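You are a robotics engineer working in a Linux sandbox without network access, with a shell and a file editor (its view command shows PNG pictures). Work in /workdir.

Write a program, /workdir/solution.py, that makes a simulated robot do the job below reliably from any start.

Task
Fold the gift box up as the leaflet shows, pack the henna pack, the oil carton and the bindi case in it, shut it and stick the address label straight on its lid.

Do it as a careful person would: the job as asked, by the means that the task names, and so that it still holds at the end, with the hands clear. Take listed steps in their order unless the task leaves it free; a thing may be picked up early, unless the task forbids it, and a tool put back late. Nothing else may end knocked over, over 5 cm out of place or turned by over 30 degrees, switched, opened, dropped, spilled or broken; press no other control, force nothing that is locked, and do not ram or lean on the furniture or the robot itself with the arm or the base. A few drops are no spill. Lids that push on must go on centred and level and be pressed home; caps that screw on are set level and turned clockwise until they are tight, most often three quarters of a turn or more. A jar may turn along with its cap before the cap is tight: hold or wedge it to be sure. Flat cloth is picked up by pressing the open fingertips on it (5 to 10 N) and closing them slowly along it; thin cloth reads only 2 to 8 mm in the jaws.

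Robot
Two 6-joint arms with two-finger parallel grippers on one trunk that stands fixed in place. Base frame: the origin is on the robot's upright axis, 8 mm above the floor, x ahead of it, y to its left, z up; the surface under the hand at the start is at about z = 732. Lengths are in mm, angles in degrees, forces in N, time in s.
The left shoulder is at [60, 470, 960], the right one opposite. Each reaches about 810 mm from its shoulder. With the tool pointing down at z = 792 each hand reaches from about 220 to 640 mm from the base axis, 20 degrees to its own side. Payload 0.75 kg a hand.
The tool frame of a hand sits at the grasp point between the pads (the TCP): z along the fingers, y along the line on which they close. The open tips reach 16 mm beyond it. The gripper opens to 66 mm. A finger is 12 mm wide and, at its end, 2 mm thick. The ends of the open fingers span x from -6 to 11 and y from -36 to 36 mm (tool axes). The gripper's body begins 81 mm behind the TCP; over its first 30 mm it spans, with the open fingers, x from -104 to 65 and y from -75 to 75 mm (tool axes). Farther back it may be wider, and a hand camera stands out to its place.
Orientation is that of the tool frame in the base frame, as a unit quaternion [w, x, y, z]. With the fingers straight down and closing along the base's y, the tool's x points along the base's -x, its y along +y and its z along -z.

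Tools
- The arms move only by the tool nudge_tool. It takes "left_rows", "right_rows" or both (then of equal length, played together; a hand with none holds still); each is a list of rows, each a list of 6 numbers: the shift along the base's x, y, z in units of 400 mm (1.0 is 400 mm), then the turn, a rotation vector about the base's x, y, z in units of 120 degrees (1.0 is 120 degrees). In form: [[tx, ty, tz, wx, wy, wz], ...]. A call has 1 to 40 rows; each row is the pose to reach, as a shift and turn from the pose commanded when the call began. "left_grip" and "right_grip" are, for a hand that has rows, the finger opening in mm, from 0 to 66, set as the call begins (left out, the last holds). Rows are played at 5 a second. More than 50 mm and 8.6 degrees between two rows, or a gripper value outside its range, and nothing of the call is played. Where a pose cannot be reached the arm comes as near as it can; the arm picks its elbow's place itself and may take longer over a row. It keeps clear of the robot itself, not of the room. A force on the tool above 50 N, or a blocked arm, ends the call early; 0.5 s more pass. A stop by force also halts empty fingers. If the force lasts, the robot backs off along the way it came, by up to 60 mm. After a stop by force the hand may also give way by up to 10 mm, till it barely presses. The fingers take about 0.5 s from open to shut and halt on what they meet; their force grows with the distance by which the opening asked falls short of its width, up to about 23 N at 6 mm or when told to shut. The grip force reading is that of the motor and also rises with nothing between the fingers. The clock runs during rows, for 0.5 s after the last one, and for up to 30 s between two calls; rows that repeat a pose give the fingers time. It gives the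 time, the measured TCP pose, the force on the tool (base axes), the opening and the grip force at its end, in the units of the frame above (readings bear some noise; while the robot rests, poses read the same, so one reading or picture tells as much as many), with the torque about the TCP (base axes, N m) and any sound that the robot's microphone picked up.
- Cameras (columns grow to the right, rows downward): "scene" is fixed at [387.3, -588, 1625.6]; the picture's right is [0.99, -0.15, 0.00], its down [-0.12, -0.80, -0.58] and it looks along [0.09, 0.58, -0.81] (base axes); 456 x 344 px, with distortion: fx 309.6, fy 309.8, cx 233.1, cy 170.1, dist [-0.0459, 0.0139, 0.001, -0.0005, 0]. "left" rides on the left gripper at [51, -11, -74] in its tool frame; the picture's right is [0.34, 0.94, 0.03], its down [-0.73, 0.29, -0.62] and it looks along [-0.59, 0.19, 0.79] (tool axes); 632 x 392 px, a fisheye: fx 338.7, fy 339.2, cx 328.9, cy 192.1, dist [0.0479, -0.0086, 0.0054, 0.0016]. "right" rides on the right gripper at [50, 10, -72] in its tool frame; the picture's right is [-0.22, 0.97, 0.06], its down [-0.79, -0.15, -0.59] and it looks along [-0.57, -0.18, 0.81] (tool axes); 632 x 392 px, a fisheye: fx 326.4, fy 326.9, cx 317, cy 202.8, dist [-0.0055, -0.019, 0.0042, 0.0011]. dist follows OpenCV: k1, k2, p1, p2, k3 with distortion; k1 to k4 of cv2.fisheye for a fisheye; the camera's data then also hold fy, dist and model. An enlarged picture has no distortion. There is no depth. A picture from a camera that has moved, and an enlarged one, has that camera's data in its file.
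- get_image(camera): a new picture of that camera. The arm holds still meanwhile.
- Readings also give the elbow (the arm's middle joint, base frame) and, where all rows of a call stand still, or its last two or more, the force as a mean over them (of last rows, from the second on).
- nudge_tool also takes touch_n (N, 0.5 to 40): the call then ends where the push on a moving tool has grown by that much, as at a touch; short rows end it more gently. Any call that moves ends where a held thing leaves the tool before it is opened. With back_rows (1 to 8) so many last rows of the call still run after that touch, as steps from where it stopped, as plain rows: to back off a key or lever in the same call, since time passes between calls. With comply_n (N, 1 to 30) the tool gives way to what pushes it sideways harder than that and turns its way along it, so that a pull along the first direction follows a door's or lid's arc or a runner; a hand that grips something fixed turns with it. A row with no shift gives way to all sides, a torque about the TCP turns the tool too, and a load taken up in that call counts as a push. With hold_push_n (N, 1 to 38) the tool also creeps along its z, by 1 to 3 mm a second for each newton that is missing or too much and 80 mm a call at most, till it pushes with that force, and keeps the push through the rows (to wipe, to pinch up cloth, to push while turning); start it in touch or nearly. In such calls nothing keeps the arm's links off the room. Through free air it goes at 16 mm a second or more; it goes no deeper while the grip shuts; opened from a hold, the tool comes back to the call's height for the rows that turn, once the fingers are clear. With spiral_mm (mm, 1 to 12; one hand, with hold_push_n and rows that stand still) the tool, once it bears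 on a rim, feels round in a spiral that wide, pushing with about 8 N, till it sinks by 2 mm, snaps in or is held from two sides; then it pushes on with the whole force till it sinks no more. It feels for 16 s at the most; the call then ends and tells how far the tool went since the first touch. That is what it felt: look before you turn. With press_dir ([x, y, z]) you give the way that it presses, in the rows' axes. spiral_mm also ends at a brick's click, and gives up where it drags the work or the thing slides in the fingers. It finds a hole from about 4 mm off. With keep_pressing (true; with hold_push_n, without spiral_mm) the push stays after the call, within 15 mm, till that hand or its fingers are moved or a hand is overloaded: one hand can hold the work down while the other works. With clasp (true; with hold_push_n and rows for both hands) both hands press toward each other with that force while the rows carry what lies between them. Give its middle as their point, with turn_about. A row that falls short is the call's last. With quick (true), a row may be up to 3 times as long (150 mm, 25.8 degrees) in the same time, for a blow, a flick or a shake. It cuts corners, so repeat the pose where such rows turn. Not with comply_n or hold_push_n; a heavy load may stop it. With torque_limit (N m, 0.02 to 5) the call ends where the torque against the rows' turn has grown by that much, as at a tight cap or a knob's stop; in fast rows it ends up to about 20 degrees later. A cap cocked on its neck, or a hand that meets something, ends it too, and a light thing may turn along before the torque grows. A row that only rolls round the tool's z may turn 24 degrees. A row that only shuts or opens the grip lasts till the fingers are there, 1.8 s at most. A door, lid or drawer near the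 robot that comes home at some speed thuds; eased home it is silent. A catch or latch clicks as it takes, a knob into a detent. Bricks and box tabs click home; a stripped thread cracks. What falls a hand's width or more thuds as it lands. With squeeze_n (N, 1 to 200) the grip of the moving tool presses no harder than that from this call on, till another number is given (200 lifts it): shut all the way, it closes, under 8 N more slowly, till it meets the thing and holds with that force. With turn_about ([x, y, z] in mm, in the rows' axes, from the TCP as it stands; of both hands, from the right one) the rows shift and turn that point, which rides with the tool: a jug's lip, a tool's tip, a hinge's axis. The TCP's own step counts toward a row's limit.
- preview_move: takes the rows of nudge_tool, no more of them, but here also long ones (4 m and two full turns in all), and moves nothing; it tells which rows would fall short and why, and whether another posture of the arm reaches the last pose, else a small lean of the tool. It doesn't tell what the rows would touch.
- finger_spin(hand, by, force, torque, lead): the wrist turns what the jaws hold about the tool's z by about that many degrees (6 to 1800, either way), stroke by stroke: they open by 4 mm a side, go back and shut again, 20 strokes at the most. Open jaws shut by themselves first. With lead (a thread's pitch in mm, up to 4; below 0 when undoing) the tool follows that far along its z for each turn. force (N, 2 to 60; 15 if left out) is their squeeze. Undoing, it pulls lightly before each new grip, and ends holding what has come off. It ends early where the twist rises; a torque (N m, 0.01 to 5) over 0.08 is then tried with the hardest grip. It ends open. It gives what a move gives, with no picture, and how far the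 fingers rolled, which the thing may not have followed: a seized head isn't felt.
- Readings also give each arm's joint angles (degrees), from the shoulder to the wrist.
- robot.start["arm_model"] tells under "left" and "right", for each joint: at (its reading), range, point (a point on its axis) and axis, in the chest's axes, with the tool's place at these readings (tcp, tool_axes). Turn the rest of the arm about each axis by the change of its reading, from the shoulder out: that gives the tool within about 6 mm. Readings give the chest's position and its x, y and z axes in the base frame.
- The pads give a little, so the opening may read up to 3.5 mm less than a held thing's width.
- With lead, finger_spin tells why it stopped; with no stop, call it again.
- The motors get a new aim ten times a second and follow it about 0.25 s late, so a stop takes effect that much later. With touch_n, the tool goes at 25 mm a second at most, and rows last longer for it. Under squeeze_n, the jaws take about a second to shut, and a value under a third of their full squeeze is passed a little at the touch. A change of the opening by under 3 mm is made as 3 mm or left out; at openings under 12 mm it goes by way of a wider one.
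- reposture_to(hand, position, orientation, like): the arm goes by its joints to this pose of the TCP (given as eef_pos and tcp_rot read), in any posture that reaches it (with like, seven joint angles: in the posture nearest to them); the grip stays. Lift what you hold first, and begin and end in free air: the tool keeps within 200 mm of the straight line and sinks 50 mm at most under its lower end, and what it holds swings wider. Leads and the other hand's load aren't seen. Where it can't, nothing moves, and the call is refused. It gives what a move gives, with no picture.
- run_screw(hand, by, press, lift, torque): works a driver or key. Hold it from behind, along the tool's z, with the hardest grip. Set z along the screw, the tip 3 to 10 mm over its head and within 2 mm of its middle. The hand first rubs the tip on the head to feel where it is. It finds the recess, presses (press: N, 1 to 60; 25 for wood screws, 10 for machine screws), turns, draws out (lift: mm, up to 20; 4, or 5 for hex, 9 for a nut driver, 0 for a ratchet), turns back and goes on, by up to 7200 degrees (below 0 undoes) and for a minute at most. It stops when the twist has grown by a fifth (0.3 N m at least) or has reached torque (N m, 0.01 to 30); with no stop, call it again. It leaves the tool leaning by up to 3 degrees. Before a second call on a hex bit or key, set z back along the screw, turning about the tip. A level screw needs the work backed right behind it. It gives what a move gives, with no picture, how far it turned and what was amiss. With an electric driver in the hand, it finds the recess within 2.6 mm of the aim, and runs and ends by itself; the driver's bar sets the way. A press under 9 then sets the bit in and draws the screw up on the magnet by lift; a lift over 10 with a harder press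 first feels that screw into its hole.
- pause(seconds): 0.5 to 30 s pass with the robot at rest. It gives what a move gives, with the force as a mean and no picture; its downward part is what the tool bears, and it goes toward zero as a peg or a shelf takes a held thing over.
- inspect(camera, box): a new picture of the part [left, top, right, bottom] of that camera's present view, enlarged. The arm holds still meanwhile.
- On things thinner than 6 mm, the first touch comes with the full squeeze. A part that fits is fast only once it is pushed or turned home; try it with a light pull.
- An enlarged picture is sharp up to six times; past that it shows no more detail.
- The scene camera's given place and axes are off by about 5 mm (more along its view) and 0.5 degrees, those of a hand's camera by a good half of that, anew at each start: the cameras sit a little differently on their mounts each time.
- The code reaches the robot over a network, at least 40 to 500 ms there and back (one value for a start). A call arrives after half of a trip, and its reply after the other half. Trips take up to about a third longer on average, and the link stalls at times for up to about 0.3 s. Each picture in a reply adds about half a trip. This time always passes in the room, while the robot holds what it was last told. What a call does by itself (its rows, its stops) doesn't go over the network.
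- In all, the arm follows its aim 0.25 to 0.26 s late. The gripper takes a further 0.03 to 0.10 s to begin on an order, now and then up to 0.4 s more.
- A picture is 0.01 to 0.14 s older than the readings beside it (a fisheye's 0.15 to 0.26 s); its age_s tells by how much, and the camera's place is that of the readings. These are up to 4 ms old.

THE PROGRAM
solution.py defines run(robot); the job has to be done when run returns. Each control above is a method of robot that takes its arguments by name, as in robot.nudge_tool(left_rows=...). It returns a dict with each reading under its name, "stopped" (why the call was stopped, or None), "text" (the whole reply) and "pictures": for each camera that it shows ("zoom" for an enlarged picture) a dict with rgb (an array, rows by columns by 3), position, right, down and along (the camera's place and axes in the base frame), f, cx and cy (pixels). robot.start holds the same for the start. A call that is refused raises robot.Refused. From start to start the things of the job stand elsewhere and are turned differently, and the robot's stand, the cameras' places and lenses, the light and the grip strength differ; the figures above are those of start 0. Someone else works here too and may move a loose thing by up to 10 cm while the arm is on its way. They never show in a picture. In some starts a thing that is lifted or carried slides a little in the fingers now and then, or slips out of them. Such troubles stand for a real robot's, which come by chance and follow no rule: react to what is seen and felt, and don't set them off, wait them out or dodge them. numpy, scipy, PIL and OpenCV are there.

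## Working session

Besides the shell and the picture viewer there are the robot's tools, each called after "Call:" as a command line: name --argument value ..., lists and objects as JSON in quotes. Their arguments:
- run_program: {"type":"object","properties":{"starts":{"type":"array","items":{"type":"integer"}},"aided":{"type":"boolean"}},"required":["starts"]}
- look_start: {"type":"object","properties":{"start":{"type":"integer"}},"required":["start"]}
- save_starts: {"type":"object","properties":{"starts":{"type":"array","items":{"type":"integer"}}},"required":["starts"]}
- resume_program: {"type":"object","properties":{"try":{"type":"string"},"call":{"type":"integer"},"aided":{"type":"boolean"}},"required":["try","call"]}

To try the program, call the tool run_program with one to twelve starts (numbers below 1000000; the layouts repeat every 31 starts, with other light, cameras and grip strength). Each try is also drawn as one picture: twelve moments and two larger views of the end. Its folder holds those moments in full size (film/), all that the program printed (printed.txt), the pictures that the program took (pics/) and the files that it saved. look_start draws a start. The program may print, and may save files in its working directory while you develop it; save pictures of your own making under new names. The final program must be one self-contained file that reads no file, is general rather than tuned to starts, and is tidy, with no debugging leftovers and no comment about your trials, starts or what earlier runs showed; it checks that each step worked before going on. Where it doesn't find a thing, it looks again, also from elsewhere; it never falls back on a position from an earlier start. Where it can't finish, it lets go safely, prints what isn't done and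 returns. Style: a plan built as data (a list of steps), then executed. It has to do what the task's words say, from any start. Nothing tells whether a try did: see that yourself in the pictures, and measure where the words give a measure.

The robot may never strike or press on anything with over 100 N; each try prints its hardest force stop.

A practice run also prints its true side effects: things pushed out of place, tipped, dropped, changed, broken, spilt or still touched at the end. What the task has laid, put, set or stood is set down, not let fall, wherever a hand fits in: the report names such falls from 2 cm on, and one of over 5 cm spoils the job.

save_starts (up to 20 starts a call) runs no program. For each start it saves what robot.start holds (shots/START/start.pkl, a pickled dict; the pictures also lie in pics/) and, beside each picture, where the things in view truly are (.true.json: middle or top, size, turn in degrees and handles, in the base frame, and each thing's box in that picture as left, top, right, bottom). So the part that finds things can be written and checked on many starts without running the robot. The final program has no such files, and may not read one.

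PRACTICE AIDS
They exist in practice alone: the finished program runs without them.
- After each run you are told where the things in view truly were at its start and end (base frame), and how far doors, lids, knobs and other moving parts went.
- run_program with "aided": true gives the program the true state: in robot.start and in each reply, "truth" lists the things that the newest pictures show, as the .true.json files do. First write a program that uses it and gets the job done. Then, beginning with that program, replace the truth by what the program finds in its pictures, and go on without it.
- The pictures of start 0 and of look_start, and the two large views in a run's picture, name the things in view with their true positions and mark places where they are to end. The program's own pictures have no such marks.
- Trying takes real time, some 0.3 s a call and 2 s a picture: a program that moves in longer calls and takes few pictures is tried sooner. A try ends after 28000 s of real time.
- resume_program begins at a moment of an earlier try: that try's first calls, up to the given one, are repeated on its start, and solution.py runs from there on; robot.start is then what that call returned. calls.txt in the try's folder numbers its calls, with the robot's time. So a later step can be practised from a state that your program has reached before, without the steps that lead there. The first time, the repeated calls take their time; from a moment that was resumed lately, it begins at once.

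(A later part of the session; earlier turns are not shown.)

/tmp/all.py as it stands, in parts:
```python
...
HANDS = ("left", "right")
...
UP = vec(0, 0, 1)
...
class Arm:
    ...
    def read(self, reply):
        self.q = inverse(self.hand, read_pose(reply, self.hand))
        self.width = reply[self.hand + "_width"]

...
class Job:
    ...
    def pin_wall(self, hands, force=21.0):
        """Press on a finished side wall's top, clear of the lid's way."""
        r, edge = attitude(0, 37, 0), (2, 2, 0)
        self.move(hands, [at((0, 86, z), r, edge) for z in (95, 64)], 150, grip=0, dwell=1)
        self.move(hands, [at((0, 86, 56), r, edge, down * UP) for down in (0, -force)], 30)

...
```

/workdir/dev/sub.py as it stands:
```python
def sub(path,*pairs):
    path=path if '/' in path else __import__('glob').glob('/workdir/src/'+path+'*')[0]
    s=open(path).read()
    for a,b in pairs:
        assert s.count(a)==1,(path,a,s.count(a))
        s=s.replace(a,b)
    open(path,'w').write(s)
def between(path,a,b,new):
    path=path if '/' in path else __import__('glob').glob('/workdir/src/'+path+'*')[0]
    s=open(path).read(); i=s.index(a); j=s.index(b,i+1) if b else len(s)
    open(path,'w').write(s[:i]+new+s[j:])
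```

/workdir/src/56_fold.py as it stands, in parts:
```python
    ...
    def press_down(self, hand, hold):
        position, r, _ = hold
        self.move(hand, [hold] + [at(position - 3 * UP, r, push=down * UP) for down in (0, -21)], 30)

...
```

```bash
cd /workdir && cat src/70_plan.py && grep -n "def pin_wall" -A32 src/56_fold.py && cat dev/full.py && cat build.py
```

```text
# ---------------------------------------------------------------- the plan

Step = collections.namedtuple("Step", "title action check tries", defaults=(3,))


def make_plan(job):
    def find(name):
        return Step(f"find the {name}", lambda: job.find(name), lambda: name in job.things, 2)

    def place(title, needs):
        return Step(f"make room to {title}", lambda: job.make_room(needs), lambda: not job.better_place(needs), 8)

    def fold(title, action, angle, slack, *panels):
        return Step(title, action, lambda: job.stands(dict.fromkeys(panels, angle), slack), 5)

    def ears(side):
        return fold(f"fold in the {side} ears", lambda: job.fold_ears(side), 96, 16, f"{side} back ear", f"{side} front ear")

    def pack(name, *slot):
        return Step(f"pack the {name}", lambda: job.pack(name, slot), lambda: job.packed(name), 4)

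    return [
        Step("find the flat box", job.calibrate, lambda: job.box is not None),
        find(BOARD),
        find(LABEL),
        place("fold", FOR_FOLDING),
        fold("raise the front wall", job.raise_front, 42, 25, "front"),
        fold("crease the front wall", job.crease_front, 84, 16, "front"),
        fold("raise the back wall", job.raise_back, 62, 22, "back"),
        fold("crease the back wall", job.crease_back, 84, 16, "back"),
        ears("left"),
        ears("right"),
        fold("square the front and back walls", job.square_walls, 86, 12, "front", "back"),
        fold("raise the right side wall", lambda: job.raise_side("right"), 48, 20, "right outer"),
        Step("roll in the right side wall", job.roll_right_side, lambda: job.side_locked("right")),
        place("fold the left side wall", FOR_LEFT_WALL),
        fold("raise the left side wall", lambda: job.raise_side("left"), 48, 20, "left outer"),
        Step("roll in the left side wall", job.roll_left_side, lambda: job.side_locked("left")),
        fold("press the side walls home", lambda: job.pin_wall(HANDS, 13), 90, 13, "left outer", "right outer"),
        place("pack", FOR_PACKING),
        pack(HENNA, 29, 0, -90, 28, 0),
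        pack(OIL, -2, -34, -90, 11, 0),
        pack(BINDI, -19, 38, -180, -7, 12),
        place("shut the lid", FOR_SHUTTING),
        fold("bend the lid's wings", job.bend_wings, 76, 15, "left wing", "right wing"),
        fold("crease the lid's wings", job.crease_wings, 90, 17, "left wing", "right wing"),
        fold("bend the tuck flap", job.bend_flap, 60, 16, "flap"),
        Step("shut the lid", job.shut_lid, job.is_shut, 2),
        Step("peel the label off its feeder", job.peel_label, job.holds_label),
        Step("stick the label on the lid", job.stick_label, job.label_sits, 1),
    ]


def carry_out(job, step):
    for _ in range(step.tries):
        try:
            step.action()
        except Failed as trouble:
            print(f"Trouble at '{step.title}': {trouble}.")
            log('TROUBLE', traceback.format_exc())  # DEV
            job.draw_back()
        if step.check():
            return
        log('CHECK FAILED', step.title)  # DEV
    raise Failed("its check failed")


def run(robot):
    job = Job(Rig(robot))
    plan = make_plan(job)
    try:
        while plan:
            carry_out(job, plan[0])
            plan.pop(0)
        print("The box is folded, packed, shut and labelled.")
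    except (Failed, robot.Refused) as trouble:
        print(f"Could not {plan[0].title}: {trouble}. Not done: {'; '.join(step.title for step in plan)}.")
        with contextlib.suppress(Failed, robot.Refused):
            job.draw_back()
    if job.box:
        with contextlib.suppress(Failed, robot.Refused):
            job.rest(HANDS)
220:    def pin_wall(self, hands, force=21.0):
221-        """Press on a finished side wall's top, clear of the lid's way."""
222-        r, edge = attitude(0, 37, 0), (2, 2, 0)
223-        self.move(hands, [at((0, 86, z), r, edge) for z in (95, 64)], 150, grip=0, dwell=1)
224-        self.move(hands, [at((0, 86, 56), r, edge, down * UP) for down in (0, -force)], 30)
225-
226-    def free_wall(self, hand):
227-        self.rig.move({hand: [(*self.arms[hand].tip, max(-5, self.arms[hand].push[2]) * UP)]})
228-        self.rig.grip(hand, 38)
229-        self.rise(hand, 75)
230-
231-    def stand_side(self, hand):
232-        """Push a raised, straight side strip upright with the back of the inner finger, and open the fingers."""
233-        if self.hooked(hand):
234-            return
235-        r, outer = attitude(14, 12, -180), Hinge((-3, 88.3, CARD / 2), (0, 1, 0))
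236-        self.move(hand, [at((-3, 192, 125), r), at(outer.behind(30, 122), r)], 150, grip=0)
237-        self.move(hand, [at(outer.behind(a, np.interp(a, (36, 72), (104, 102)), 5), r) for a in sweep(36, 72)], 60)
238-        self.move(hand, [at(outer.behind(88, 98, 5), r, (0, 26, 0))], 25, grip=52, dwell=1)
239-
240-    def roll_side(self, hand):
241-        """Roll the strip's end over the ears and get the wall between the fingers."""
242-        if self.hooked(hand):
243-            r, pad, outer = attitude(11, 20, -172), (0, -33, -9), Hinge((-3, 88.3, CARD / 2), (0, 1, 0))
244-            self.move(hand, [at((-3, 148, z), r, pad) for z in (95, 44)], 150, grip=66)
245-            self.move(hand, [at(outer.behind(a, 53), r, pad, 2.5 * outer.onward(a)) for a in sweep(52, 88)], 60)
246-        else:
247-            r, finger, top = attitude(14, 12, -180), (0, 26, 0), Hinge((-3, 85, 56), (0, 0, 1), (0, -1, 0))
248-            self.move(hand, [at(top.behind(a, 42 - a / 30, 3), r, finger, 2 * top.onward(min(a, 90))) for a in sweep(0, 120)], 60)
249-        for width, z, out in ((42, 32, 9), (36, 24, 6)):
250-            self.move(hand, [at((-3, 90.5, z), attitude(14, out, -180), (0, -width / 2, 0), -2 * UP)], 25, grip=width)
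251-
252-    def pinch_side(self, hand):
FIRST,STOP=None,{16:17}
def tbox(): return true_box(Dev.truth,Dev.fresh,Dev.truth['gift box']['centre'][2]-1.5)
_survey=Job.survey
def _s(job,expected):
    q=Dev.quiet; Dev.quiet=True
    try: return _survey(job,expected)
    finally:
        Dev.quiet=q
        if 'gift box' in Dev.truth:
            b,A=tbox(); b=compose(job.G,b)
            log('  seen',job.box[0][:2].round(),'%.1f'%yaw_of(job.box),'err',(job.box[0]-b[0])[:2].round(1),'%.1f'%(yaw_of(job.box)-yaw_of(b)),' '.join('%s %.0f/%.0f'%(SHORT[TNAME[k]],v,A.get(k,-99)) for k,v in job.angles.items() if k in TNAME and (k in expected or abs(v-A.get(k,v))>4)))
        else: log('  seen',job.box[0][:2].round(),'%.1f'%yaw_of(job.box),' '.join('%s %.0f'%(SHORT[TNAME[k]],v) for k,v in job.angles.items() if k in expected or k in('front','back','lid')))
Job.survey=_s
_find=Job.find
def _f(job,name):
    q=Dev.quiet; Dev.quiet=True
    try: b=_find(job,name)
    finally: Dev.quiet=q
    if name in Dev.truth:
        t=true_block(name); p=compose(job.G,t.pose); log('  found',name,'err',apply(invert(p),b.pose[0]).round(1),'%.1f'%wrap(yaw_of(b.pose)-yaw_of(p),180),(b.size-t.size).round(1))
    return b
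Job.find=_f
def experiment(job):
    plan=make_plan(job); Dev.quiet=not hasattr(job,'step')
    for i in range(getattr(job,'step',0) if FIRST is None else FIRST,STOP.get(getattr(job,"step",0),len(plan))):
        job.step=i; checkpoint('s%d'%i); log('####',i,plan[i].title)
        try: carry_out(job,plan[i])
        except Failed as e:
            log('FAILED',i,traceback.format_exc()); print('FAILED',i,e)
            if job.box: snap('failed')
            return
        if i==0:
            Dev.quiet=False
            if Dev.truth: job.G=compose(job.box,invert(tbox()[0]))
    job.step=i+1; checkpoint('s%d'%(i+1)); snap('end'); job.rest(HANDS); print('OK')
import sys,glob,base64,zlib,re,pickle
src=''.join(open(f).read() for f in sorted(glob.glob('/workdir/src/*.py')))
if sys.argv[1]=='final':
    out='\n'.join(l for l in src.split('\n') if not l.endswith('# DEV'))
else:
    st=[]
    for run,cp in zip(sys.argv[2::2],sys.argv[3::2]):
        d=sorted(glob.glob('/workdir/runs/'+run+'*'))[0]; raw=pickle.load(open(f'{d}/states.pkl','rb'))[cp]
        st.append(base64.b64encode(zlib.compress(raw)).decode())
        print('resume',d.split('/')[-1],'call',pickle.loads(raw)['calls'])
    out=src+open('/workdir/dev/model.py').read()+open('/workdir/dev/hooks.py').read()+open('/workdir/dev/survey.py').read()+'\nSTATE=%r\n'%st+open('/workdir/dev/'+sys.argv[1]+'.py').read()
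compile(out,'solution.py','exec'); open('/workdir/solution.py','w').write(out)
```

```bash
cd /workdir; ls; ls tries 2>/dev/null | tail -5
```

```text
D
L
R
S
V
build.py
dev
mont.py
pics
runs
shots
show.py
solution.py
src
start0
```

```bash
cd /workdir && python3 - <<'E'
exec(open('/workdir/dev/sub.py').read())
sub('56',("def pin_wall(self, hands, force=21.0):","def pin_wall(self, hands):"),("for down in (0, -force)]","for down in (0, -21)]"))
sub('70',("job.pin_wall(HANDS, 13)","job.pin_wall(HANDS)"))
E
grep -n "pin_wall" src/*.py; python3 build.py full 095_start67 s16
```

```text
src/56_fold.py:220:    def pin_wall(self, hands, force=21.0):
src/56_fold.py:275:            self.pin_wall(OTHER[hand])
src/60_pack.py:171:        self.pin_wall(OTHER[hand])
src/60_pack.py:192:        self.pin_wall(OTHER[hand])
src/70_plan.py:41:        fold("press the side walls home", lambda: job.pin_wall(HANDS, 13), 90, 13, "left outer", "right outer"),
resume 095_start67 call 403Traceback (most recent call last):
  File "<stdin>", line 2, in <module>
  File "<string>", line 5, in sub
AssertionError: ('/workdir/src/56_fold.py', 'for down in (0, -force)]', 2)
```

```bash
cd /workdir && python3 - <<'E'
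exec(open('/workdir/dev/sub.py').read())
sub('56',("def pin_wall(self, hands, force=21.0):","def pin_wall(self, hands):"),("r, edge, down * UP) for down in (0, -force)]","r, edge, down * UP) for down in (0, -21)]"))
sub('70',("job.pin_wall(HANDS, 13)","job.pin_wall(HANDS)"))
E
grep -n "pin_wall" -A4 src/56_fold.py | head -8; grep -n "(0, -force)" src/*.py; python3 build.py full 095_start67 s16
```

```text
220:    def pin_wall(self, hands, force=21.0):
221-        """Press on a finished side wall's top, clear of the lid's way."""
222-        r, edge = attitude(0, 37, 0), (2, 2, 0)
223-        self.move(hands, [at((0, 86, z), r, edge) for z in (95, 64)], 150, grip=0, dwell=1)
224-        self.move(hands, [at((0, 86, 56), r, edge, down * UP) for down in (0, -force)], 30)
--
275:            self.pin_wall(OTHER[hand])
276-        self.rig.grip(hand, 30)
src/56_fold.py:9:        self.move(hand, [at((x, y, CARD), r, edge, down * UP) for down in (0, -force)], 30)
src/56_fold.py:224:        self.move(hands, [at((0, 86, 56), r, edge, down * UP) for down in (0, -force)], 30)
resume 095_start67 call 403Traceback (most recent call last):
  File "<stdin>", line 2, in <module>
  File "<string>", line 5, in sub
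AssertionError: ('/workdir/src/56_fold.py', 'r, edge, down * UP) for down in (0, -force)]', 2)
```

```bash
cd /workdir && sed -i '220s/, force=21.0//; 224s/-force/-21/' src/56_fold.py && sed -i 's/job.pin_wall(HANDS, 13)/job.pin_wall(HANDS)/' src/70_plan.py && sed -n 220,224p src/56_fold.py && grep -n pin_wall src/70_plan.py && python3 build.py full 095_start67 s16
```

```text
    def pin_wall(self, hands):
        """Press on a finished side wall's top, clear of the lid's way."""
        r, edge = attitude(0, 37, 0), (2, 2, 0)
        self.move(hands, [at((0, 86, z), r, edge) for z in (95, 64)], 150, grip=0, dwell=1)
        self.move(hands, [at((0, 86, 56), r, edge, down * UP) for down in (0, -21)], 30)
41:        fold("press the side walls home", lambda: job.pin_wall(HANDS), 90, 13, "left outer", "right outer"),
resume 095_start67 call 403
```

Call:
resume_program --try "095_start67" --call 403 --aided true

```text
start 67: the program ran to its end; ended at 985 s after 15 calls; force stops 0; side effects: none; picture: runs/097_start67/film.png
truly, at the start (base frame, mm): gift box middle [305.0, -57.0, 740.0], turned -98.0 degrees; henna pack middle [422.0, 180.0, 755.0], turned -22.0 degrees; gift box inside top [309.0, -58.0, 741.0], turned -98.0 degrees; oil carton middle [404.0, 274.0, 757.0], turned 109.0 degrees; bindi case middle [434.0, 352.0, 754.0], turned 36.0 degrees; address label middle [322.0, -452.0, 813.0], turned -86.0 degrees; gift board middle [418.0, 267.0, 742.0], turned 170.0 degrees; gift box back wall middle [383.0, -68.0, 740.0], turned to -0.0 degrees (shut 90.0, open 0.0); gift box right back ear middle [366.0, -174.0, 740.0], turned to 0.0 degrees (shut 90.0, open 0.0); gift box right outer wall middle [289.0, -171.0,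 740.0], turned to -0.0 degrees (shut 90.0, open 0.0); gift box left inner wall middle [330.0, 115.0, 740.0], turned to -0.0 degrees (shut 90.0, open 0.0); gift box right wall top middle [285.0, -200.0, 740.0], turned to -0.0 degrees (shut 90.0, open 0.0); gift box lid middle [458.0, -79.0, 740.0], turned to -0.0 degrees (shut 90.0, open 0.0); gift box left wall top middle [326.0, 86.0, 740.0], turned to -0.0 degrees (shut 90.0, open 0.0); gift box front wall middle [228.0, -46.0, 740.0], turned to 0.0 degrees (shut 90.0, open 0.0); gift box right lid wing middle [445.0, -174.0, 740.0], turned to 0.0 degrees (shut 90.0, open 0.0)
truly, at the end (base frame, mm): gift box middle [381.0, -82.0, 740.0], turned -92.0 degrees; henna pack middle [422.0, 180.0, 755.0], turned -22.0 degrees; gift box inside top [385.0, -82.0, 741.0], turned -92.0 degrees; oil carton middle [404.0, 274.0, 757.0], turned 109.0 degrees; bindi case middle [434.0, 352.0, 754.0], turned 36.0 degrees; address label middle [322.0, -452.0, 813.0], turned -86.0 degrees; label feeder middle [366.0, -449.0, 776.0], turned -86.0 degrees; gift box right lid wing middle [431.0, -179.0, 843.0], turned to 0.0 degrees (shut 90.0, open 0.0); gift board middle [418.0, 267.0, 742.0], turned 170.0 degrees; gift box right wall top middle [379.0, -167.0, 793.0], turned to 82.2 degrees (shut 90.0, open 0.0); gift box tuck flap middle [436.0, -83.0, 915.0], turned to 0.0 degrees (shut 90.0, open 0.0); gift box right outer wall middle [379.0, -170.0, 766.0], turned to 89.5 degrees (shut 90.0, open 0.0); gift box right front ear middle [349.0, -166.0, 765.0], turned to 89.4 degrees (shut 90.0, open 0.0); gift box right inner wall middle [379.0, -163.0, 768.0], turned to 97.0 degrees (shut 90.0, open 0.0); gift box right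 back ear middle [408.0, -167.0, 765.0], turned to 89.4 degrees (shut 90.0, open 0.0); gift box lid middle [434.0, -83.0, 843.0], turned to -0.5 degrees (shut 90.0, open 0.0)
truly, parts that move: gift box back wall turns from 90 (shut) to 0 (open) degrees: -0 at the start, -0 to 89.4 on the way, 89.4 at the end; gift box right back ear turns from 90 (shut) to 0 (open) degrees: 0 at the start, 0 to 89.5 on the way, 89.4 at the end; gift box right outer wall turns from 90 (shut) to 0 (open) degrees: -0 at the start, -0 to 89.7 on the way, 89.5 at the end; gift box left inner wall turns from 90 (shut) to 0 (open) degrees: -0 at the start, -0 to 99.3 on the way, 95.1 at the end; gift box right wall top turns from 90 (shut) to 0 (open) degrees: -0 at the start, -0 to 82.2 on the way, 82.2 at the end; gift box lid turns from 90 (shut) to 0 (open) degrees: -0 at the start, -0.5 to -0 on the way, -0.5 at the end; gift box left wall top turns from 90 (shut) to 0 (open) degrees: -0 at the start, -0 to 84.1 on the way, 84.1 at the end; gift box front wall turns from 90 (shut) to 0 (open) degrees: 0 at the start, 0 to 89.4 on the way, 89.4 at the end
OK
```

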